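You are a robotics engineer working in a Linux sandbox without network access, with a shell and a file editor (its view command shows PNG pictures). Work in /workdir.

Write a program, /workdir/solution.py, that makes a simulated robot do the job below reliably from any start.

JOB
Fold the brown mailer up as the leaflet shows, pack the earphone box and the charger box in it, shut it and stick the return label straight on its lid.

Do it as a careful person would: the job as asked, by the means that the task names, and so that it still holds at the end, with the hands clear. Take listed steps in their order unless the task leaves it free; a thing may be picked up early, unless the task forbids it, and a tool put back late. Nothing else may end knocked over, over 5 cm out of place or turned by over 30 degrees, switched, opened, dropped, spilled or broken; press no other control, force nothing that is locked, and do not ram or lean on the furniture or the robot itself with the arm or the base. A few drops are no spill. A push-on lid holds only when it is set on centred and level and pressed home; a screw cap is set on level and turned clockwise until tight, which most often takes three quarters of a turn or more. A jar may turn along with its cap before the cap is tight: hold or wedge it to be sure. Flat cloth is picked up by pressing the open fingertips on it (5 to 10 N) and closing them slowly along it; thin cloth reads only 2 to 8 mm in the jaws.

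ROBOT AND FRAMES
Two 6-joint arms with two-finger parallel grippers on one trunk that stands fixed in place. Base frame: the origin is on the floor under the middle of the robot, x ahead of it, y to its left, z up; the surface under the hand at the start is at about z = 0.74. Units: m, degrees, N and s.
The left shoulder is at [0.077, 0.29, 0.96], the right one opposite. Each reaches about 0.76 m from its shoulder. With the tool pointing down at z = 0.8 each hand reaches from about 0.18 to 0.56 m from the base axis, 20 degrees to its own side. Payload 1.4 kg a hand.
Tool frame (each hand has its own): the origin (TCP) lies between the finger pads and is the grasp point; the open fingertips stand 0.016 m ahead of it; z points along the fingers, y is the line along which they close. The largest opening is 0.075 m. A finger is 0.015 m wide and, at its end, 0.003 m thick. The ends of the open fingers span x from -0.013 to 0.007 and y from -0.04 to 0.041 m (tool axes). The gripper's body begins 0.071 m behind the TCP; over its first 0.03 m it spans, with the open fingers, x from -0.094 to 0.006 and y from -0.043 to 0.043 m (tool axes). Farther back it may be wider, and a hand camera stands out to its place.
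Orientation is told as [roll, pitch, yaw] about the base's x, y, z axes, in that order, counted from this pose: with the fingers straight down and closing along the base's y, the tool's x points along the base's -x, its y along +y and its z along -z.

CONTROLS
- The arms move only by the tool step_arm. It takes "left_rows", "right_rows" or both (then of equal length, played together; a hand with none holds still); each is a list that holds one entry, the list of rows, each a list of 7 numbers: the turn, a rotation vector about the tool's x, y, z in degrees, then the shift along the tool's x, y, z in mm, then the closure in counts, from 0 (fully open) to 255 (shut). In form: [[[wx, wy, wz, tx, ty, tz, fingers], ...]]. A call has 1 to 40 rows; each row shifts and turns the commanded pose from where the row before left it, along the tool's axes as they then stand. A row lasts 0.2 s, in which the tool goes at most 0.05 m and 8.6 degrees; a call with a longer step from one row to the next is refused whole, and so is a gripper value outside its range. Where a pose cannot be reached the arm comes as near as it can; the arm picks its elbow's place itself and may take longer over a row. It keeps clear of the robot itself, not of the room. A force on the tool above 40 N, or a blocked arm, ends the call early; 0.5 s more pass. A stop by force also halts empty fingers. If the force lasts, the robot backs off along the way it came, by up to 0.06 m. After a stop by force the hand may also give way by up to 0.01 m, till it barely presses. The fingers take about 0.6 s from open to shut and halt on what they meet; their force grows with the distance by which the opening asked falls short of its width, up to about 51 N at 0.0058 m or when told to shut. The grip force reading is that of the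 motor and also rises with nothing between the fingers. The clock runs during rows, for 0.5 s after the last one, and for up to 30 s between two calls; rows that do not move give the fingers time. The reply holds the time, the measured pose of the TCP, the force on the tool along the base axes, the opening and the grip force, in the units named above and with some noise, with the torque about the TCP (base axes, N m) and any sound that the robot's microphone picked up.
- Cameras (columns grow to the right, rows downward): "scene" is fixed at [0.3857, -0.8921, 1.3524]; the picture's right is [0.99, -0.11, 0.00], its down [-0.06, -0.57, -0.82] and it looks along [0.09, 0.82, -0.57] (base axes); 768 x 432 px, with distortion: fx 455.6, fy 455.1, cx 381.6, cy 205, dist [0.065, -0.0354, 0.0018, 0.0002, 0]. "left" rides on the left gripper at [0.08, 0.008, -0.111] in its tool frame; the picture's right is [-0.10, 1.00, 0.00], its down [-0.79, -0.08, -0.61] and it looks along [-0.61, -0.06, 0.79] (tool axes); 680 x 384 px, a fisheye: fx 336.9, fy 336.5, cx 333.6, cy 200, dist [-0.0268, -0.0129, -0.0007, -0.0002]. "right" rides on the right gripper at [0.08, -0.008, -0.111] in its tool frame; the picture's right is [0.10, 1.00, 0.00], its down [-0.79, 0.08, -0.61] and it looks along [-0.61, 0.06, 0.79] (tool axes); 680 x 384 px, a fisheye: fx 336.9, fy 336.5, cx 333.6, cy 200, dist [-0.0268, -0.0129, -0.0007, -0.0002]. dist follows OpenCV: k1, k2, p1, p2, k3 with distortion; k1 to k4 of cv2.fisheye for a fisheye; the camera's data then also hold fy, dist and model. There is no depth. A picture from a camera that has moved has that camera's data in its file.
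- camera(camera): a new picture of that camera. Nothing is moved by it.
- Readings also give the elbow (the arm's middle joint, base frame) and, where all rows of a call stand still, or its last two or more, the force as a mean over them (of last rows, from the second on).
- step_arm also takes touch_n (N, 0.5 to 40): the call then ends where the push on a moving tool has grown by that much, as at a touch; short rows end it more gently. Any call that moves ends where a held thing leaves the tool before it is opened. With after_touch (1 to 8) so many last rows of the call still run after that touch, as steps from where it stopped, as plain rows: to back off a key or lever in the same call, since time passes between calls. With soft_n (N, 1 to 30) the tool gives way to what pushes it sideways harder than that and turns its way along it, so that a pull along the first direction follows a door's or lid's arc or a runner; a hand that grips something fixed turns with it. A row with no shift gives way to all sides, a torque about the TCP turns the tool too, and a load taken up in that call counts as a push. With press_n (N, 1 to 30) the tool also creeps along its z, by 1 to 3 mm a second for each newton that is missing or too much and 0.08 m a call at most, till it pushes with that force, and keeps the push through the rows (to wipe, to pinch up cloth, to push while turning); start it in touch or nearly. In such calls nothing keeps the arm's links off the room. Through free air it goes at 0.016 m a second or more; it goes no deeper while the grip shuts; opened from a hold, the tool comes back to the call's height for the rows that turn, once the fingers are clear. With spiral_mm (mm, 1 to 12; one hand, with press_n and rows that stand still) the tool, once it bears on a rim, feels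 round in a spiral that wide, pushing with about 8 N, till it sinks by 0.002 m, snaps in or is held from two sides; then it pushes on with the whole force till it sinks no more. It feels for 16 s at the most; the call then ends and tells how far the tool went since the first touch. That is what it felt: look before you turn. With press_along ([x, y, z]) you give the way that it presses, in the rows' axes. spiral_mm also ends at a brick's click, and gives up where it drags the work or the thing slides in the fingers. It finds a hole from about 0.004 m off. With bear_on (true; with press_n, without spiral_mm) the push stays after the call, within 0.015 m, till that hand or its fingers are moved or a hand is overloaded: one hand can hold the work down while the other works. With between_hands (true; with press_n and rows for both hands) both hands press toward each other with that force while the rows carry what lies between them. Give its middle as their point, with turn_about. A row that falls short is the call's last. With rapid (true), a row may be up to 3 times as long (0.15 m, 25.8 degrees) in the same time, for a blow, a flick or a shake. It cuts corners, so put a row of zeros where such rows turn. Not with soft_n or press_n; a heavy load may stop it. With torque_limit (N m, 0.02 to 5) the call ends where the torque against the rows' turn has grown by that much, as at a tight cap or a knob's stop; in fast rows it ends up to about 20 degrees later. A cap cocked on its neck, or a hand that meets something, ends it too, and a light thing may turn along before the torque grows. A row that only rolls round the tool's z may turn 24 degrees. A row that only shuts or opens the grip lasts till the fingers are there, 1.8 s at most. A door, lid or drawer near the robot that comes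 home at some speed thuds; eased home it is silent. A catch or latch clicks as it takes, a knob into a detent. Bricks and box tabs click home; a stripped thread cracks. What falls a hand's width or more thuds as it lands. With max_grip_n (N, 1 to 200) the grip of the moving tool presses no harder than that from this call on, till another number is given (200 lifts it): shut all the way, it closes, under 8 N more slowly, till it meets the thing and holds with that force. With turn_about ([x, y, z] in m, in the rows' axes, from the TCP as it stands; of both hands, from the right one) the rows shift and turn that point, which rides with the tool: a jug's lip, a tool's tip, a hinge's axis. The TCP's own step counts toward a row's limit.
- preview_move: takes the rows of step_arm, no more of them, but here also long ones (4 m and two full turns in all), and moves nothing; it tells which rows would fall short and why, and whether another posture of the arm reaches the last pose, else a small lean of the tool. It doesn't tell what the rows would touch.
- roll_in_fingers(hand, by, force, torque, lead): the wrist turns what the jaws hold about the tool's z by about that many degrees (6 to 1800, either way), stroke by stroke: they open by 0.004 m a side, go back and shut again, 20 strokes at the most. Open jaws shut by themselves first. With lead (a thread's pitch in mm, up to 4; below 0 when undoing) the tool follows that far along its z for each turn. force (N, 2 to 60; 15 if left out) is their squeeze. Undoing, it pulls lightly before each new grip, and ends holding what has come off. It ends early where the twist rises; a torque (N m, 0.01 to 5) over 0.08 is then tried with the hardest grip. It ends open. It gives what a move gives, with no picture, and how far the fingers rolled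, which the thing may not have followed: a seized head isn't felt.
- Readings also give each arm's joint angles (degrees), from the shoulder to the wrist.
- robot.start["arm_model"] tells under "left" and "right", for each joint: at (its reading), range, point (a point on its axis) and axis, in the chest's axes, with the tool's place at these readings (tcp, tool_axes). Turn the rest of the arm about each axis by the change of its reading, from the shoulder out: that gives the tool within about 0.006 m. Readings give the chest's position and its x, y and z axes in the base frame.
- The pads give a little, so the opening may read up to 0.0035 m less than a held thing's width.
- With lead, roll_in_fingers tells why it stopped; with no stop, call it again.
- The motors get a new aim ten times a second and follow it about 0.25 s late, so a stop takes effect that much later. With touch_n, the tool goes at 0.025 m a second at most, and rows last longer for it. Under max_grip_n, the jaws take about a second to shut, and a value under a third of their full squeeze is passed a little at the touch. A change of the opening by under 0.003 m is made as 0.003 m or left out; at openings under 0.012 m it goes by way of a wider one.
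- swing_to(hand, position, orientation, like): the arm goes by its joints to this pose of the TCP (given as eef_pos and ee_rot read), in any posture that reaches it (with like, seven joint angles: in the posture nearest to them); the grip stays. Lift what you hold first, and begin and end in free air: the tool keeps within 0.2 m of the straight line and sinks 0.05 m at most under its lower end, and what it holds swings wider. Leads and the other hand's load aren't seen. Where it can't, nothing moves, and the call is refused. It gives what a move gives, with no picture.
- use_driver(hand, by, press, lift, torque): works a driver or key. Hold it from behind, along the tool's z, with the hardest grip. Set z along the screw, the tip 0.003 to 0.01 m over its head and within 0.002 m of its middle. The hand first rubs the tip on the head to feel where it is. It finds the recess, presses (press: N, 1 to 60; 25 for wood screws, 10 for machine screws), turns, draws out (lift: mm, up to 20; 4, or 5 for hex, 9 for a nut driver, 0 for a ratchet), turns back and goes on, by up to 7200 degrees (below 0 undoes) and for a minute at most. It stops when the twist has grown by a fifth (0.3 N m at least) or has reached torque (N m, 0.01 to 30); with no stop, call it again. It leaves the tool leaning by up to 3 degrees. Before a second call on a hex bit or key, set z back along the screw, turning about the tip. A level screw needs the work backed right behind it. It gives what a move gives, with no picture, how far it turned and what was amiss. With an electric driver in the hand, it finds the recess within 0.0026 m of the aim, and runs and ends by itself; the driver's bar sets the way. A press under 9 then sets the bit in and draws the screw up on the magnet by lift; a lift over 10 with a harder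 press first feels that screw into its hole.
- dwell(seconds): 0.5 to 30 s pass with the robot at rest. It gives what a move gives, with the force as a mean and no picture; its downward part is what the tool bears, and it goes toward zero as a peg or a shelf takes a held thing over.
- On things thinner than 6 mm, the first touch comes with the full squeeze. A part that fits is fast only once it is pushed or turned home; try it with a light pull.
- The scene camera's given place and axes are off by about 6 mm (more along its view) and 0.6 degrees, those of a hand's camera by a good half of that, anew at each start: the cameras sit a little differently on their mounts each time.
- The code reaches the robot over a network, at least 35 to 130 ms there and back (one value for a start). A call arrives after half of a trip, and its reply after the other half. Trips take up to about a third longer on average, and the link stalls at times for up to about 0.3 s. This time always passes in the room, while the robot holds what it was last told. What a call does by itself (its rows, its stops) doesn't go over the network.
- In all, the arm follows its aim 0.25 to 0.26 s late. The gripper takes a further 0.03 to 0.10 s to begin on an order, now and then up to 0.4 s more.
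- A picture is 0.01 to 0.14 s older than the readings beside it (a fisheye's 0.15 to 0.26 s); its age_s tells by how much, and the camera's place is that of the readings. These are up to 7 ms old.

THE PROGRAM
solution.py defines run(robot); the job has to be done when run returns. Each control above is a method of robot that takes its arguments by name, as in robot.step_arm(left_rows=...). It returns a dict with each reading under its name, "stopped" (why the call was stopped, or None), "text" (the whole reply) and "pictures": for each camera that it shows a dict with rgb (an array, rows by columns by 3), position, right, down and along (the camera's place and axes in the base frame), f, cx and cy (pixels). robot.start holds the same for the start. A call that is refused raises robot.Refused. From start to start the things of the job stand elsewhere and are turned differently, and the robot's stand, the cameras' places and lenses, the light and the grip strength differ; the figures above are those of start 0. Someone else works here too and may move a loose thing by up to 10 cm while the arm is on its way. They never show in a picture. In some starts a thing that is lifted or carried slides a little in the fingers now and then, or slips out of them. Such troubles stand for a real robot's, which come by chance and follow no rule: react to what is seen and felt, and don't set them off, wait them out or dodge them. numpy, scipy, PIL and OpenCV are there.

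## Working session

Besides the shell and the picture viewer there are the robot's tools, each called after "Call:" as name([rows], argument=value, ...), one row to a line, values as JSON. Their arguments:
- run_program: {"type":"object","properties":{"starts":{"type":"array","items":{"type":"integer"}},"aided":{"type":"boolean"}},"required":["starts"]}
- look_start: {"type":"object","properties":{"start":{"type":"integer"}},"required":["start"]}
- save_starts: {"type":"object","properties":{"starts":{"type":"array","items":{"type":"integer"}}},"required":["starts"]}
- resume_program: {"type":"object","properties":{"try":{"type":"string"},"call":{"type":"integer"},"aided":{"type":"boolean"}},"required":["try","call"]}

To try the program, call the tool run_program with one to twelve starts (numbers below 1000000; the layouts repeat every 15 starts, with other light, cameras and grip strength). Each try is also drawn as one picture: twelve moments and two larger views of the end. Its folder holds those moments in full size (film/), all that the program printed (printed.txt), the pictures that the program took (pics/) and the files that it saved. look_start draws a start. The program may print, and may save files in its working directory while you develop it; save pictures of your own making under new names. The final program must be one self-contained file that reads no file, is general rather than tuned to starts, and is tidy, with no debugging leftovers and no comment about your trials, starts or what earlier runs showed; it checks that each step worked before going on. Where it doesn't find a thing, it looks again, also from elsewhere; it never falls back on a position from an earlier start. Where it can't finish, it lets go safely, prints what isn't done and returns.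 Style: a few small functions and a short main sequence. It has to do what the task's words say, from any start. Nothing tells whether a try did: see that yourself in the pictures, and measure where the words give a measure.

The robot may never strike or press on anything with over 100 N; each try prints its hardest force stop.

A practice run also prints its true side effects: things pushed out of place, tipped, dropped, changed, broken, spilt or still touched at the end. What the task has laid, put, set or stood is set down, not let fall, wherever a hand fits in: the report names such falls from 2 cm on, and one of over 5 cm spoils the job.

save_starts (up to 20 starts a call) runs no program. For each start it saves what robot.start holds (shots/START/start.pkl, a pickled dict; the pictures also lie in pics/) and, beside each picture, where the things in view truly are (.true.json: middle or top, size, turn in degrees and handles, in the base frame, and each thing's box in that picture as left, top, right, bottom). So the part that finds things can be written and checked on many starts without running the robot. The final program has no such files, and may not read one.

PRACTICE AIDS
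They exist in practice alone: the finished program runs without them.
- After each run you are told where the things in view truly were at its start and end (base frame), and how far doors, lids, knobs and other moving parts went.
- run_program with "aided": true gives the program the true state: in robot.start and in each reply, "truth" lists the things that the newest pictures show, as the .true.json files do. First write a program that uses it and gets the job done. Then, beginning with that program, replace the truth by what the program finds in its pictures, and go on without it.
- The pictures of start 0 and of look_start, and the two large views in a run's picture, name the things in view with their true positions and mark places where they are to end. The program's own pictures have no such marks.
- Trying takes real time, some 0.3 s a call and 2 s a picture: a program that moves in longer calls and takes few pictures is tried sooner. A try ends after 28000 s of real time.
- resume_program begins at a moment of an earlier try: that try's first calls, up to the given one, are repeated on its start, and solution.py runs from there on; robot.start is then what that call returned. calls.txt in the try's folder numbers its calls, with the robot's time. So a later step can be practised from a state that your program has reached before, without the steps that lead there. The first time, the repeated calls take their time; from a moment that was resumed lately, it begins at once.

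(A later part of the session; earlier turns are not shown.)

```bash
cd /workdir; ls; wc -l core.py model.py see.py job.py plan.py ops.py main.py dev.py; cat core.py
```

```text
__pycache__
clear.py
core.py
dev.py
e1.py
ed.py
ikt.py
job.py
main.py
mock.py
mock2.py
mocks.sh
model.py
mont.py
ms.py
old
ops.py
p.sh
pics
plan.py
runs
search.py
see.py
shots
sm.sh
solution.py
st.py
start0
state
t1.py
t10.py
t11.py
t12.py
t13.py
t2.py
t3.py
t4.py
t5.py
t6.py
t7.py
t8.py
t9.py
top.py
tt.py
   310 core.py
   141 model.py
   148 see.py
   259 job.py
   383 plan.py
   710 ops.py
    55 main.py
   100 dev.py
  2106 total
import cv2
import numpy as np
from scipy.optimize import least_squares
from scipy.spatial import cKDTree
from scipy.spatial.transform import Rotation

TABLE = 0.74
CARD = 0.003
MM = 0.001
DOWN = np.diag([-1.0, 1.0, -1.0])
FRICTION = np.radians([.25, .68, .55, .35, .42, .36])
STIFFNESS = np.array([80, 80, 80, 10, 10, 10.])
EFFORT = np.array([4, 5, 4, 2, 2, 1.2]) / STIFFNESS
SAG = np.radians([0, .05, .22, .45, .1, .1])
STRAIGHT = np.radians(28)
NATURAL = np.array([[0, -1, 0], [-1, 0, 0], [0, 0, -1.]])
OPEN, SHUT = 0, 255


class Failed(Exception):
    pass


class Stopped(Failed):
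    pass


class Lost(Failed):
    pass


# ---------------------------------------------------------------- geometry

def turn(vector):
    return cv2.Rodrigues(np.asarray(vector, float))[0]


def turn_of(R):
    return Rotation.from_matrix(R[:3, :3]).as_rotvec()


def rx(deg):
    return turn([np.radians(deg), 0, 0])


def ry(deg):
    return turn([0, np.radians(deg), 0])


def rz(deg):
    return turn([0, 0, np.radians(deg)])


def pose(R=np.eye(3), p=(0, 0, 0)):
    M = np.eye(4)
    M[:3, :3], M[:3, 3] = R, p
    return M


def hinged(R, point):
    """A turn about a point that is given in mm."""
    return pose(R, (np.eye(3) - R) @ point * MM)


def inv(M):
    return pose(M[:3, :3].T, -M[:3, :3].T @ M[:3, 3])


def apply(M, points):
    return np.asarray(points, float) @ M[:3, :3].T + M[:3, 3]


def nudge(M, six):
    return M @ pose(turn(six[3:]), six[:3])


def blend(A, B, t):
    return pose(turn(turn_of(B @ inv(A)) * t) @ A[:3, :3], A[:3, 3] + (B[:3, 3] - A[:3, 3]) * t)


def unit(v):
    v = np.asarray(v, float)
    return v / np.linalg.norm(v, axis=-1, keepdims=True)


def frame(columns):
    U, _, V = np.linalg.svd(np.array(columns, float).T)
    return U @ V


def heading(M):
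    return np.degrees(np.arctan2(M[1, 0], M[0, 0]))


def wrap(deg, period=360):
    return (deg + period / 2) % period - period / 2


# ---------------------------------------------------------------- arms

def hand_points(opening=60):
    """Points on the gripper, its camera and the wrist, in the tool's frame."""
    finger = [(6, 3, 16), (-6, 3, 16), (6, 7, -2), (-23, 6, -2), (6, 13, -22), (-45, 14, -25), (6, 24, -50), (-72, 10, -40), (-100, 6, -50)]
    rest = [(x, y, -80) for x in (6, -47, -100) for y in (9, 27, 45)] + [(25, 8, -103), (45, 8, -103), (65, 8, -103), (85, 20, -98), (85, 20, -124)]
    rest += [(-44, 30, -150), (-70, 12, -150), (-14, 15, -210), (-74, 15, -210)]
    return MM * np.array([(x, side * y, z) for x, y, z in [(x, y + opening / 2, z) for x, y, z in finger] + rest for side in (-1, 1)])


class Arm:
    """Kinematics of one arm, with the calibration from read to true joint angles."""

    def __init__(self, start, side):
        model, real = start['arm_model'][side], [0, 1, 3, 4, 5, 6]
        chest = np.array(start['chest position'])
        self.side = side
        self.sign = 1 if side == 'left' else -1
        self.q0 = np.radians(model['at'])[real]
        self.range = np.radians(model['range'])[real]
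        self.points = np.array(model['point'])[real] + chest
        self.axes = unit(np.array(model['axis'])[real])
        self.tool = pose(frame(model['tool_axes']), model['tcp'] + chest)
        self.offset = np.zeros(6)
        self.grip, self.unsure = OPEN, False
        self.q = self.q0
        self.read(start)
        self.mount = self.given_mount = inv(self.reading) @ camera_pose(start['pictures'][side])
        self.take_up()

    def chain(self, q):
        M, axes, points = np.eye(4), [], []
        for axis, point, angle in zip(self.axes, self.points, q - self.q0):
            axes.append(M[:3, :3] @ axis)
            points.append(apply(M, point))
            R = turn(axis * angle)
            M = M @ pose(R, point - R @ point)
        return M @ self.tool, np.array(axes), np.array(points)

    def fk(self, q):
        return self.chain(q)[0]

    def ik(self, M, q, bias=0.0, margin=.025):
        """Joint angles near q for the tool pose M, and the error that is left (m); the place counts before the turn."""
        weight = np.array([1, 1, 1, .05, .05, .05])
        low, high = self.range[:, 0] + bias + margin, self.range[:, 1] + bias - margin
        low[2] += STRAIGHT * (margin > 0)
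        q = np.clip(q, low, high)
        for _ in range(40):
            F, axes, points = self.chain(q)
            error = np.r_[M[:3, 3] - F[:3, 3], turn_of(M @ inv(F))] * weight
            J = np.vstack([np.cross(axes, F[:3, 3] - points).T, axes.T]) * weight[:, None]
            for _ in range(2):
                step = np.linalg.solve(J.T @ J + (1e-6 + error @ error) * np.eye(6), J.T @ error)
                J[:, (q <= low) & (step < 0) | (q >= high) & (step > 0)] = 0
            if np.abs(step).max() < 5e-5:
                break
            q = np.clip(q + step * min(1, .5 / np.abs(step).max()), low, high)
        return q, np.linalg.norm(error)

    def bias(self, q):
        """True less read joint angles: the offsets, and the sag under the arm's own weight."""
        F, axes, p = self.chain(q)
        loads = [((p[1] + p[2]) / 2, 14, 2), ((p[2] + p[3]) / 2, 10, 3), (p[4], 4.5, 4), ((2 * p[5] + F[:3, 3]) / 3, 9, 6)]
        torque = sum((np.cross(at - p, [0, 0, -weight]) * axes).sum(1) * (np.arange(6) < n) for at, weight, n in loads)
        return self.offset + SAG * torque

    def read(self, reply):
        R = Rotation.from_euler('xyz', reply[self.side + '_ee_rot'], degrees=True).as_matrix() @ DOWN
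        self.reading = pose(R, reply[self.side + '_eef_pos'])
        self.q = self.ik(self.reading, np.radians(reply[self.side + '_joint angles'])[[0, 1, 3, 4, 5, 6]], margin=-.1)[0]
        self.opening = reply[self.side + '_opening']
        self.force = np.array(reply[self.side + '_contact_force'])
        self.torque = np.array(reply[self.side + '_ft_torque'])

    def take_up(self):
        """Goes on from where the arm stands, after its commanded pose was set to that."""
        self.aim, self.wanted = self.reading, self.q
        self.lead, self.push, self.extra = np.zeros((3, 6))

    def deflection(self, q, wrench, point):
        """How far the joints give under a force and torque at this point of the tool."""
        F, axes, points = self.chain(q)
        return (np.cross(axes, apply(F, point) - points) @ wrench[:3] + axes @ wrench[3:]) / STIFFNESS

    def bent(self, M, push):
        """The pose that has to be commanded for the tool to push like this at the pose M."""
        q = self.ik(M, self.q0)[0]
        return self.fk(q + self.deflection(q, push, (0, 0, .016)))

    def guess_aim(self):
        """Reckons the commanded pose from the motors' load, after a row fell short."""
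        self.aim = self.fk(self.q - self.deflection(self.q, np.r_[self.force, self.torque], (0, 0, 0)))

    @property
    def now(self):
        return self.fk(self.q + self.bias(self.q))

    @property
    def goal(self):
        return self.fk(self.wanted + self.bias(self.wanted))

    def room(self, M):
        """How far (about, in mm) each of these tool poses keeps from the joints' limits, full stretch and the trunk."""
        x, z = M[..., :3, 0], M[..., :3, 2]
        wrist = M[..., :3, 3] - .1663 * z - .044 * x - (*self.points[0, :2], self.points[1, 2])
        way = np.arctan2(wrist[..., 1], wrist[..., 0])
        (x0, x1), (z0, z1) = [(v[..., 0] * np.cos(way) + v[..., 1] * np.sin(way), v[..., 1] * np.cos(way) - v[..., 0] * np.sin(way)) for v in (x, z)]
        tilt = np.arctan2(z0, z[..., 2])
        out, up = np.hypot(wrist[..., 0], wrist[..., 1]) - .02 - .074 * np.sin(tilt), wrist[..., 2] - .074 * np.cos(tilt)
        bend = np.arccos(np.clip((out ** 2 + up ** 2 - .1333) / .1332, -1, 1))
        q2, q3, q5 = np.arctan2(out, up) - np.arctan2(np.sin(bend), 1.047 + np.cos(bend)), bend + .24, np.arccos(-self.sign * z1)
        q = np.stack([-self.sign * way, q2, q3, wrap(tilt - q2 - q3, 2 * np.pi), q5,
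                      np.arctan2(-self.sign * x1, (x0 * np.cos(tilt) - x[..., 2] * np.sin(tilt)) * np.sin(q5))], -1) - self.offset
        joints = np.degrees(np.minimum(q - self.range[:, 0], self.range[:, 1] - q)).min(-1)
        ahead, height = (M[..., i, :3] @ hand_points().T + M[..., i, 3:] for i in (0, 2))
        near = np.array([0, .1, 2.3, .7, 1.57, 0])
        ahead = ahead - max(0, (self.fk(near + self.bias(near)) - self.fk(near))[0, 3])
        trunk = np.maximum(ahead - .178, np.minimum(ahead - .14, height - .87)).min(-1)
        self.parts = q, 2 * (joints - 2), (.511 - np.hypot(out, up)) / MM, trunk / MM  #dev
        return np.minimum(2 * (joints - 2), np.minimum(.511 - np.hypot(out, up), trunk) / MM)

    def advance(self, M, push, give):
        """The step of the command that takes the tool to the true pose M, pushing with that force.

        Each joint is led by its friction, and the command lies no farther than give (m) beyond the pose."""
        bias = self.bias(self.wanted)
        q, self.shortfall = self.ik(M, self.wanted + bias, bias)
        q = q - bias
        self.lead = np.clip(self.lead + 4 * (q - self.wanted), -FRICTION, FRICTION)
        load = self.deflection(q, push, (0, 0, .016))
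        load *= give / max(give, np.linalg.norm((self.fk(q + load) - self.fk(q))[:3, 3]))
        aim = self.fk(np.clip(q + self.lead + load + self.extra, self.range[:, 0] + .01, self.range[:, 1] - .01))
        step = inv(self.aim) @ aim
        self.aim, self.wanted, self.push = aim, q, push
        return step

    def rows(self, step, parts):
        poses = [blend(np.eye(4), step, i / parts) for i in range(parts + 1)]
        steps = [inv(A) @ B for A, B in zip(poses, poses[1:])]
        return [[*np.degrees(turn_of(S)).tolist(), *(S[:3, 3] / MM).tolist(), self.grip] for S in steps]


# ---------------------------------------------------------------- cameras

def camera_pose(picture):
    return pose(frame([picture['right'], picture['down'], picture['along']]), picture['position'])


def project(picture, camera, points):
    x, y, z = apply(inv(camera), np.atleast_2d(points)).T
    k = picture['dist']
    if picture['model'] == 'fisheye':
        r = np.hypot(x, y) + 1e-12
        angle = np.arctan2(r, z)
        a2 = np.minimum(angle, 1.4) ** 2
        scale = angle * (1 + a2 * (k[0] + a2 * (k[1] + a2 * (k[2] + a2 * k[3])))) / r
        x, y = x * scale, y * scale
    else:
        x, y = x / np.maximum(z, 1e-3), y / np.maximum(z, 1e-3)
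        r2 = np.minimum(x * x + y * y, 1.5)
        scale = 1 + r2 * (k[0] + r2 * (k[1] + r2 * k[4]))
        x, y = (x * scale + 2 * k[2] * x * y + k[3] * (r2 + 2 * x * x),
                y * scale + 2 * k[3] * x * y + k[2] * (r2 + 2 * y * y))
    return np.c_[picture['f'] * x + picture['cx'], picture['fy'] * y + picture['cy']]


def rays(picture, camera, pixels):
    K = np.array([[picture['f'], 0, picture['cx']], [0, picture['fy'], picture['cy']], [0, 0, 1]])
    undo = cv2.fisheye.undistortPoints if picture['model'] == 'fisheye' else cv2.undistortPoints
    xy = undo(np.asarray(pixels, float).reshape(-1, 1, 2), K, np.array(picture['dist'], float)).reshape(-1, 2)
    return unit(np.c_[xy, np.ones(len(xy))] @ camera[:3, :3].T)


def on_level(picture, camera, pixels, z):
    v = rays(picture, camera, pixels)
    return camera[:3, 3] + v * ((z - camera[2, 3]) / v[:, 2:])


def sample(image, pixels):
    pixels = pixels.astype(np.float32)
    return cv2.remap(image, pixels[..., 0], pixels[..., 1], cv2.INTER_LINEAR, borderValue=(np.nan,) * 3)


def mount_shift(pictures, arm):
    """How far the hand camera sits from its given place, from where the open fingertips show against a light ground."""
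    picture, zoom, tips = pictures[0], 6, []
    greys = np.sort([p['raw'].mean(2, dtype=np.float32) for p in pictures], 0)
    grey = cv2.GaussianBlur(greys[-3:].mean(0), (0, 0), .5)
    for side in (-1, 1):
        u, v = project(picture, arm.given_mount, [.0065, side * .0385, .015])[0].astype(int) - (35, 30)
        patch = cv2.resize(grey[v:v + 70, u:u + 70], None, fx=zoom, fy=zoom, interpolation=cv2.INTER_CUBIC)
        dark = patch < (np.percentile(patch, 3) + np.median(patch)) / 2
        _, labels, stats, _ = cv2.connectedComponentsWithStats(dark.astype(np.uint8))
        rows, columns = np.nonzero(labels == 1 + stats[1:, 4].argmax())
        top = np.array([columns[rows < rows.min() + 3 * zoom].mean(), rows.min()])
        tips.append((top + .5) / zoom - .5 + (u, v))
    a, b = rays(picture, arm.given_mount, tips)
    depth = np.linalg.lstsq(np.c_[-a, b], [0, .0782, 0], rcond=None)[0]
    return (.0065, 0, .015) - arm.given_mount[:3, 3] - (a * depth[0] + b * depth[1]) / 2


def hidden(picture, arm):
    """The pixels of a hand camera that show its own gripper or lie outside its lens."""
    mask = np.ones(picture['rgb'].shape[:2], np.uint8)
    cv2.circle(mask, (int(picture['cx']), int(picture['cy'])), 355, 0, -1)
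    half, outline = arm.opening / 2 / MM, [(6.5, 0, 16), (6.5, 3, 16), (6.5, 27, -50), (-50, 16, -31), (-6, 0, 16), (-100, 0, -50), (6.5, 0, -67)]
    parts = [[(x, side * (half + y), z) for x, y, z in outline] for side in (-1, 1)]
    parts.append([(x, y, z) for x in (-94, 6) for y in (-48, 48) for z in (-60, -80)])
    for part in parts:
        cv2.fillPoly(mask, [cv2.convexHull(project(picture, arm.mount, np.array(part) * MM).astype(np.int32))], 1)
    return cv2.dilate(mask, np.ones((7, 7))) > 0
```

```bash
cd /workdir; cat job.py main.py dev.py
```

```text
import contextlib
import re
from see import *

# ---------------------------------------------------------------- moving and looking
FAST = dict(speed=45, spin=8)
WIDE = dict(slide=(20, 5), reaches=(40, 30, 20, 12, 8, 5, 4, 4))
FREE = np.zeros(6)


class Hand(Arm):
    """An arm that works at the mailer. In the places given to it, +X is the mailer's side that is its own.

    A waypoint is a pose of the tool with the force and torque that it is to push with there."""

    def __init__(self, start, side):
        super().__init__(start, side)
        self.flip = np.diag([-self.sign, 1, 1.])
        self.box, self.shift = np.eye(4), np.zeros(3)

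    def at(self, x, y, z, yaw=0, pitch=0, lean=0, finger=0, push=(0, 0, 0), twist=(0, 0, 0), roll=0, box=None):
        """A waypoint: a fingertip at (x, y, z) mm, the wrist pitched toward the camera and leaning outward."""
        R = rx(roll) @ rz(yaw) @ ry(lean) @ rx(pitch) @ NATURAL
        p = (np.array([x, y, z]) - R @ (6.5, -finger, 16)) * MM
        torque = np.cross(R @ (6.5, -finger, 0) * MM, push) + twist
        box = self.box if box is None else box
        M, B = pose(self.flip @ R @ np.diag([1, -self.sign, 1]), self.flip @ p), box[:3, :3] @ self.flip
        return box @ M, np.r_[B @ push, -self.sign * B @ torque]

    def over(self, place, z, push=(0, 0, 0), pitch=0):
        """A waypoint z mm over a place on the table, with the tool tilted as far as the reach asks."""
        x, y = place[:2] - self.points[0, :2]
        pitch = max(pitch, np.interp(np.hypot(x, y), [.3, .45, .66], [0, 15, 45]))
        box = on_table(*place[:2], np.degrees(np.arctan2(y, x)) - 90)
        return self.at(0, 0, z, pitch=pitch, push=self.flip @ box[:3, :3].T @ push, box=box)

    def tip(self, finger=0, M=None):
        M = self.now if M is None else M
        return self.flip @ apply(inv(self.box) @ M, (.0065, self.sign * finger * MM, .016)) / MM

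    def route(self, waypoints, speed, spin):
        steps, (A, a) = [], (self.goal, self.push)
        for B, b in waypoints:
            count = int(np.ceil(max(np.linalg.norm(B[:3, 3] - A[:3, 3]) / MM / speed, np.linalg.norm(b - a) / 4,
                                    np.degrees(np.linalg.norm(turn_of(B @ inv(A)))) / spin, 1)))
            steps += [(blend(A, B, t), a + (b - a) * t) for t in np.arange(1, count + 1) / count]
            A, a = B, b
        return steps

    def home(self, aside=.33):
        aside = max(aside, self.sign * self.box[1, 3] + .28)
        return pose(ry(-10) @ DOWN, (.31, self.sign * aside, .97)), FREE

    def stay(self):
        return self.goal, self.push

    def lifted(self, z):
        """The waypoint straight over the present one, with the fingertips at least z mm high."""
        return raised(self.stay(), max(0, z - self.tip()[2]))

    def shifted(self, x, y, z):
        return pose(p=self.box[:3, :3] @ self.flip @ (x, y, z) * MM) @ self.goal, FREE


def on_table(x, y, yaw):
    return pose(rz(yaw), (x, y, TABLE))


def raised(waypoint, by):
    return pose(p=(0, 0, by * MM)) @ waypoint[0], FREE


def counts(opening):
    return int(round(SHUT * (1 - min(opening, 75) / 75)))


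def arc(angle):
    """The unit vectors along and across a panel that is folded by this angle: (outward, up) each."""
    c, s = np.cos(np.radians(angle)), np.sin(np.radians(angle))
    return np.array([c, s]), np.array([-s, c])


def require(condition, trouble):
    if not condition:
        raise Failed(trouble)


class Job:
    """The robot, and what it knows of the table and of the mailer's pose and creases."""

    def __init__(self, robot):
        self.robot, self.site = robot, Site()
        self.hands = self.left, self.right = Hand(robot.start, 'left'), Hand(robot.start, 'right')
        self.white = {name: table_colour(picture) for name, picture in robot.start['pictures'].items()}
        self.box, self.angles, self.done, self.heard, self.stops = np.eye(4), {}, set(), '', []
        self.carried = self.landing = self.closing = self.grasp = None
        self.again = False

    def call(self, name, **arguments):
        reply = getattr(self.robot, name)(**arguments)
        self.reply = reply  #dev
        self.heard += ''.join(re.findall('heard: .*', reply['text']))
        for hand in self.hands:
            hand.read(reply)
        return reply

    def move(self, paths, speed=30, spin=5., give=.096, **options):
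        """Takes each hand along its waypoints, together."""
        steps = {hand: hand.route(waypoints, speed, spin) for hand, waypoints in paths.items()}
        count, done = max(map(len, steps.values())), 0
        while done < count:
            rows, belongs, aims, before = {hand: [] for hand in steps}, [], [], [dict(vars(hand)) for hand in self.hands]
            try:
                while done < count and len(belongs) < 34:
                    moves = {hand: hand.advance(*path[min(done, len(path) - 1)], give) for hand, path in steps.items()}
                    self.worst = max(self.worst, *(hand.shortfall for hand in steps))  #dev
                    require(all(hand.shortfall < .04 for hand in steps), 'a place is out of reach')
                    parts = 1 + int(max(max(np.linalg.norm(S[:3, 3]) / .048, np.linalg.norm(turn_of(S)) / .145) for S in moves.values()))
                    belongs += [done] * parts
                    aims += [{hand: hand.aim for hand in steps}] * parts
                    done += 1
                    for hand, S in moves.items():
                        rows[hand] += hand.rows(S, parts)
                reply = self.call('step_arm', **{hand.side + '_rows': [r] for hand, r in rows.items()}, **options)
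            except (Failed, self.robot.Refused) as refusal:
                for hand, state in zip(self.hands, before):
                    vars(hand).update(state)
                raise Failed(str(refusal)) from None
            if reply['stopped']:
                for hand in self.hands:
                    steps.setdefault(hand, [hand.stay()])
                    hand.take_up()
                    hand.unsure = True
                if 'left the tool' not in reply['text']:
                    self.stops += [hand.now for hand in paths]
                    raise Stopped('a move was stopped')
                done = belongs[int(re.search(r'stopped in row (\d+)', reply['text'])[1]) - 1] if 'stopped in row' in reply['text'] else done - 1
            elif short := re.search(r'row (\d+): .*?short by ([\d.]+)', reply['text']):
                for hand, aim in aims[int(short[1]) - 1].items():
                    hand.aim, hand.unsure = aim, True
                    if hand.side + ' hand out of reach' in reply['text']:
                        hand.guess_aim()
                require(float(short[2]) < .015 or any(hand.push.any() for hand in steps), 'a place is out of reach')
                done = belongs[int(short[1]) - 1] + 1

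    def go(self, hand, *waypoints, grip=None, **options):
        if grip is not None:
            hand.grip = grip
        self.move({hand: waypoints}, **options)

    def insist(self, hand, waypoints, holder=None, **options):
        """Goes from waypoint to waypoint; the arms stiffen by as much as they are off their places."""
        if holder:
            holder.extra, holder.wanted = holder.extra + holder.wanted - holder.q, holder.q
        for waypoint in waypoints:
            self.move({hand: [waypoint], **({holder: [holder.stay()]} if holder else {})}, **options)
            for h in filter(None, (hand, holder)):
                h.extra = np.clip(h.extra + .7 * (h.wanted - h.q), -EFFORT, EFFORT)

    def relax(self):
        self.left.extra, self.right.extra = np.zeros((2, 6))

    def swing(self, hand, q):
        """Takes the arm through free air to these joint angles; its commanded pose is then known anew."""
        M = hand.fk(q)
        self.call('swing_to', hand=hand.side, position=M[:3, 3].tolist(), like=np.insert(np.degrees(q), 2, 0).tolist(),
                  orientation=Rotation.from_matrix(M[:3, :3] @ DOWN).as_euler('xyz', degrees=True).tolist())
        hand.take_up()
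        hand.aim, hand.wanted, hand.unsure = M, q, False

    def picture(self, name):
        """A new picture, in colours relative to the table's, with the camera's pose."""
        picture, hand = self.robot.camera(camera=name)['pictures'][name], getattr(self, name, None)
        rgb, camera = picture['rgb'] / self.white[name], camera_pose(picture)
        if hand:
            camera = hand.now @ hand.mount
            rgb[hidden(picture, hand)] = np.nan
        return {**picture, 'raw': picture['rgb'], 'rgb': rgb, 'pose': camera}

    def view(self, hand):
        """A picture from a hand that has come to rest."""
        for _ in range(4):
            before = hand.reading
            self.go(hand, hand.stay())
            if np.linalg.norm((hand.reading - before)[:3, 3]) < 1.5 * MM:
                break
        if not hand.push.any() and not hand.extra.any() and (hand.unsure or np.linalg.norm((hand.now - hand.goal)[:3, 3]) > 9 * MM):
            self.tell(hand, 'DESYNC')  #dev
            with contextlib.suppress(self.robot.Refused):
                self.swing(hand, hand.wanted)
        return self.picture(hand.side)

    def place(self, box):
        """Takes the mailer to lie there, and carries over what each hand had found of its own error."""
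        for hand in self.hands:
            hand.box = box @ inv(self.box) @ hand.box
        self.box = box

    def look(self, hand, loose=None, slide=(2, 1), reaches=(16, 10, 6, 4, 4)):
        """Finds the mailer anew, as this hand has to reach for it, and measures the loose creases.

        Each loose crease comes with the degrees that it may be off, or with the angles about which it may stand."""
        picture, loose = self.view(hand), loose or {}
        choices = {name: angles for name, angles in loose.items() if isinstance(angles, tuple)}
        loose = {**loose, **dict.fromkeys(choices, 8)}

        def fit(box, angles):
            return (box, *track(picture, inv(box) @ picture['pose'], angles, loose, (3, .8), slide, reaches))

        def better(*fits):
            return max(fits, key=lambda f: f[4] * f[5])

        best = fit(self.box, {**self.angles, **{name: angles[0] for name, angles in choices.items()}})
        for name, angles in choices.items():
            best = better(best, *[fit(self.box, {**best[3], name: angle}) for angle in angles[1:]])
        if best[5] < .45 and slide == WIDE['slide']:
            other = fit(find_mailer(picture, best[3], self.box)[1], best[3])
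            other = better(other, fit(other[0] @ other[2], best[3]))
            self.note('second guess', best[4:], other[4:], other[0][:2, 3] / MM, heading(other[0]))  #dev
            best = other if other[4] * other[5] > 1.7 * best[4] * best[5] and other[5] > .4 else best
        box, seen, slid, angles, count, share = best
        self.fit = count, share  #dev
        if count < 40 or share < .28:
            return False
        self.place(box @ slid)
        R, tip = self.box[:3, :3], apply(hand.now, (0, 0, .016))
        hand.box = pose(R, tip - R @ apply(seen @ inv(picture['pose']), tip))
        self.angles = angles
        return True

    def watch(self, hand, loose):
        """Measures the loose creases while the other hand is at work, and leaves the mailer's pose as that hand knows it."""
        known = self.box, self.left.box, self.right.box
        seen = self.look(hand, loose, **WIDE)
        self.box, self.left.box, self.right.box = known
        return seen

    def sight(self, hand, *waypoints, loose=None, grip=None):
        """Goes to a place near the mailer and finds the mailer from there; follows it if it has moved."""
        self.go(hand, *waypoints, grip=grip, speed=38, spin=7)
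        for _ in range(3):
            local = inv(hand.box) @ hand.goal
            if not self.look(hand, loose, **WIDE):
                raise Lost('the mailer is not to be seen')
            if np.linalg.norm((hand.box @ local - hand.goal)[:3, 3]) < 18 * MM:
                return
            self.go(hand, (hand.box @ local, FREE))

    def find_anew(self):
        """Looks for the mailer all over the table, with every camera."""
        pictures = [self.picture(name) for name in ('scene', 'left', 'right')]
        score, box = max((find_mailer(picture, self.angles, self.box, 60) for picture in pictures), key=lambda found: found[0])
        self.note('anew %.2f' % score, box[:2, 3] / MM, round(heading(box)), self.where())  #dev
        if score > .35:
            self.place(box)

    def outline(self):
        """Points on the mailer's edges as it is now folded, in its own frame."""
        return carry(self.angles, OWNER, RIM)[::2]
from ops import *

# ---------------------------------------------------------------- the job
STEPS = [('find the blank', calibrate), ('find the other things', survey), ('lay the blank out', lay_out),
         ('crease the back wall', pry, 'back'), ('crease the front wall', pry, 'front'),
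         ('stand the front wall up', fold_front), ('stand the back wall up', fold_back),
         ('turn the right ears in', fold_ears, 'right'), ('turn the left ears in', fold_ears, 'left'),
         ('fold the left side', fold_left_side), ('fold the right side', fold_right_side), ('bring the mailer round', bring_round),
         ('pack the earphone box', pack, 'earphone box'), ('pack the charger box', pack, 'charger box'),
         ('fold the flap', fold_flap), ('fold the wings', fold_wings), ('shut the lid', shut_lid),
         ('take the label', take_label), ('stick the label on', stick_label), ('smooth the label', smooth_label)]


def retreat(job):
    """Sets down what is carried, lets go, and draws the hands back the way their fingers point."""
    job.relax()
    with contextlib.suppress(Failed):
        if job.landing:
            job.go(*job.landing, speed=15)
        if job.carried:
            hand, (name, place, grasp) = job.left, job.carried
            travel(job, on_box(hand, place, grasp, 100), speed=30)
            set_down(job, hand, name, lambda z, down: on_box(hand, place, grasp, z, down))
    job.carried = job.landing = None
    for hand in job.hands:
        with contextlib.suppress(Failed):
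            here = hand.now
            job.go(hand, (here, FREE))
            job.go(hand, (here, FREE), (here, FREE), grip=counts(hand.opening / MM + 14), max_grip_n=200)
            job.go(hand, raised((here @ pose(p=(0, 0, -.07)), FREE), 25), speed=15)
            job.go(hand, hand.lifted(170), hand.home(), grip=OPEN)


def attempt(job, step, *arguments):
    """Does a step, and begins it anew from a safe place if it fails; gives the last trouble, or None."""
    for job.again in (False, True, True)[:job.tries]:  #dev
        try:
            step(job, *arguments)
            return None
        except Failed as failure:
            trouble = str(failure)
            job.failed(trouble)  #dev
            retreat(job)
            if isinstance(failure, Lost):
                job.find_anew()
    return trouble


def run(robot):
    job = Job(robot)
    for number, (what, *step) in enumerate(STEPS):
        trouble = attempt(job, *step)
        if trouble:
            print(f'Stopped, as {trouble}. Not done:', ', '.join(what for what, *_ in STEPS[number:]))
            return
# development helpers (never part of the final program)
import pickle, os, time, glob, sys, traceback
from main import *
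import main
def fmt(): np.set_printoptions(precision=1, suppress=True, linewidth=250)
def things(r): return {t['name']: t for t in r.get('truth', [])}
NAMES={'front wall':'front','back wall':'back','lid':'lid','tuck flap':'flap'}
def short(n):
    n=n.replace('brown mailer ','')
    return NAMES.get(n) or n.replace(' wall top',' top').replace(' wall','').replace('lid wing','wing')
def brief(n): return n.replace('right ','R').replace('left ','L').replace(' ear','e')
LOG=[None]
def log(*a):
    if LOG[0]: return print(*a)
    with open('log.txt','a') as f: print(*a,file=f)
class Dev(Job):
    stops=[]; calls=0; last=0; true={}; truth={}; pic=None; worst=0; tries=3; aided=True; fit=(0,0)
    def call(s, name, **kw):
        s.calls += 1; r = Job.call(s,name,**kw)
        odd = [l[:200] for l in r['text'].split('\n') if not l.startswith(('left_', 'right_', 'chest', 't:','stops so far')) and 'joints allow a turn' not in l and l.strip()]
        if odd: log('  NOTE', s.calls, r['t'], odd)
        s.last=s.calls
        with open('trace.txt','a') as f:
            for h in s.hands:
                if h.side+'_rows' in kw or kw.get('hand')==h.side: print(s.calls,r['t'],name[:4],sys._getframe(2).f_code.co_name if sys._getframe(2).f_code.co_name!='go' else sys._getframe(3).f_code.co_name,h.side[0],'tip',h.tip(),'goal',h.tip(0,h.goal),'F',h.flip@h.box[:3,:3].T@h.force,'op %.1f'%(h.opening*1000),'q',np.degrees(h.q).round(),file=f)
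        return r
    def picture(s,name):
        robot=s.robot
        class Tap:
            def camera(**kw):
                s.calls+=1; r=robot.camera(**kw); s.truth=things(r); s.true={**s.true,**{short(n):t['now'] for n,t in s.truth.items() if 'now' in t}}; return r
        s.robot=Tap
        try: s.pic=Job.picture(s,name)
        finally: s.robot=robot
        p={k:v for k,v in s.pic.items() if k not in('rgb','raw')}; h=getattr(s,name,None)
        pickle.dump(dict(p,t=s.reply['t'],white=s.white[name],name=name,truth=s.truth,box=s.box,hbox=h and h.box,angles=dict(s.angles),opening=h and h.opening,mount=h and h.mount,jpg=cv2.imencode('.jpg',s.pic['raw'][...,::-1],[1,95])[1]),open('shot_%04d.pkl'%s.calls,'wb'))
        return s.pic
    def move(s,paths,**kw):
        s.worst=0
        try: Job.move(s,paths,**kw)
        finally:
            if s.worst>.002: log('  IK SHORT',s.calls,round(s.worst*1000,1),[(h.side[0],np.degrees(h.wanted).round()) for h in paths])
    def dump(s,tag):
        robot,pic,r=s.robot,s.pic,s.reply; s.robot=s.pic=s.reply=None
        try:
            for f in ('/workdir/state/%s.pkl' % key(r),'state_%04d.pkl'%s.calls): pickle.dump(s, open(f, 'wb'))
        finally: s.robot,s.pic,s.reply=robot,pic,r
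        log('==',tag,'resume at',s.last,'t',r['t'])
    def failed(s,trouble):
        log('!! FAILED',s.calls,trouble,[f.name+':%d'%f.lineno for f in traceback.extract_tb(sys.exc_info()[2])][1:])
        s.ang('failed',('scene','left','right')); s.dump('failure')
    def note(s,*a): log(' ',s.calls,*a)
    def where(s):
        m=s.truth.get('brown mailer') or s.truth.get('brown mailer inside')
        return 'true %s %s'%(np.array(m['centre'][:2])*1000,m['yaw']) if m else ''
    def whereis(s,name):
        t=s.truth.get('return label' if name=='label' else name)
        return 'is %s yaw %s tilt %s z %s'%(np.array(t['centre'])*1000,t['yaw'],t.get('tilt'),t.get('foot_top_z')) if t else ''
    def look(s,hand,loose=None,**kw):
        old=hand.tip(); ok=Job.look(s,hand,loose,**kw)
        log('look',s.calls,hand.side[0],'' if ok else 'BAD',s.fit[0],'%.2f'%s.fit[1],'d',hand.tip()-old,'box',(s.box[:2,3]*1000).round(),'%.0f'%heading(s.box),s.where(),' '.join('%s %.0f(%s)'%(brief(k),s.angles.get(k,0),'%.0f'%s.true.get(k,-99) if k in map(short,s.truth) else '?') for k in loose or {}))
        import tt; cv2.imwrite('look_%04d.jpg'%s.calls,tt.draw(s.pic,inv(hand.box)@hand.now@hand.mount,s.angles))
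        return ok
    def tell(s, hand, tag='', finger=0):
        log('%-8s' % tag, s.calls, hand.side[0], 'tip', hand.tip(finger), 'goal', hand.tip(finger,hand.goal), 'F', hand.flip@hand.box[:3, :3].T @ hand.force, 'op %.1f' % (hand.opening * 1000))
    def ang(s, tag='', cams=('scene',)):
        if not s.aided: return
        T = {}
        for c in cams: s.picture(c); T.update(s.truth)
        m = T.get('brown mailer', {}); fresh={short(n) for n in T}
        old=getattr(s,'shown',{}); at=(m.get('centre'), m.get('yaw'), m.get('tilt')); log('  ANG', tag, s.calls, at if at!=old.get('at') and m else '', ' '.join('%s=%.0f' % (brief(n), a) for n, a in sorted(s.true.items()) if n in fresh and abs(a-old.get(n,0)) > 1.5)); s.shown={**old,'at':at,**{n:a for n,a in s.true.items() if n in fresh and abs(a-old.get(n,0))>1.5}}
        s.truth=T
        return T
def key(r): return '%.1f_%.4f_%.4f' % (r['t'], r['left_eef_pos'][0], r['right_eef_pos'][1])
def begin(robot,cls=Dev):
    fmt(); cv2.setNumThreads(1)
    if robot.start['t'] == 0: s=cls(robot); s.reply=robot.start
    else:
        me = np.array(key(robot.start).split('_'), float)
        f = min(glob.glob('/workdir/state/*.pkl'), key=lambda f: np.abs((np.array(f.split('/')[-1][:-4].split('_'), float) - me) * [.001, 1, 1]).sum())
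        log('resume', f, me); s = pickle.load(open(f, 'rb')); s.robot = robot; s.left.read(robot.start); s.right.read(robot.start); s.reply=robot.start; s.calls=s.last
    s.aided='truth' in robot.start
    return s
def steps(s,last=None,tries=3):
    s.tries=tries
    for what,*step in STEPS:
        if what not in s.done:
            t0=time.process_time()
            try: trouble=attempt(s,*step)
            except Exception: log(traceback.format_exc()); print('crash in',what); return
            if trouble: log('GAVE UP',what,trouble); print('gave up:',what,trouble); return
            s.done.add(what); s.dump('DONE %s (cpu %.0f)'%(what,time.process_time()-t0))
        if what==last: return
    log('ALL DONE')
def shot(f):
    p=pickle.load(open(f,'rb')); p['raw']=cv2.imdecode(p['jpg'],1)[...,::-1].copy(); p['rgb']=p['raw']/p['white']
    if p['mount'] is not None:
        class A: opening=p['opening']; mount=p['mount']
        p['rgb'][hidden(p,A)]=np.nan
    return p
```

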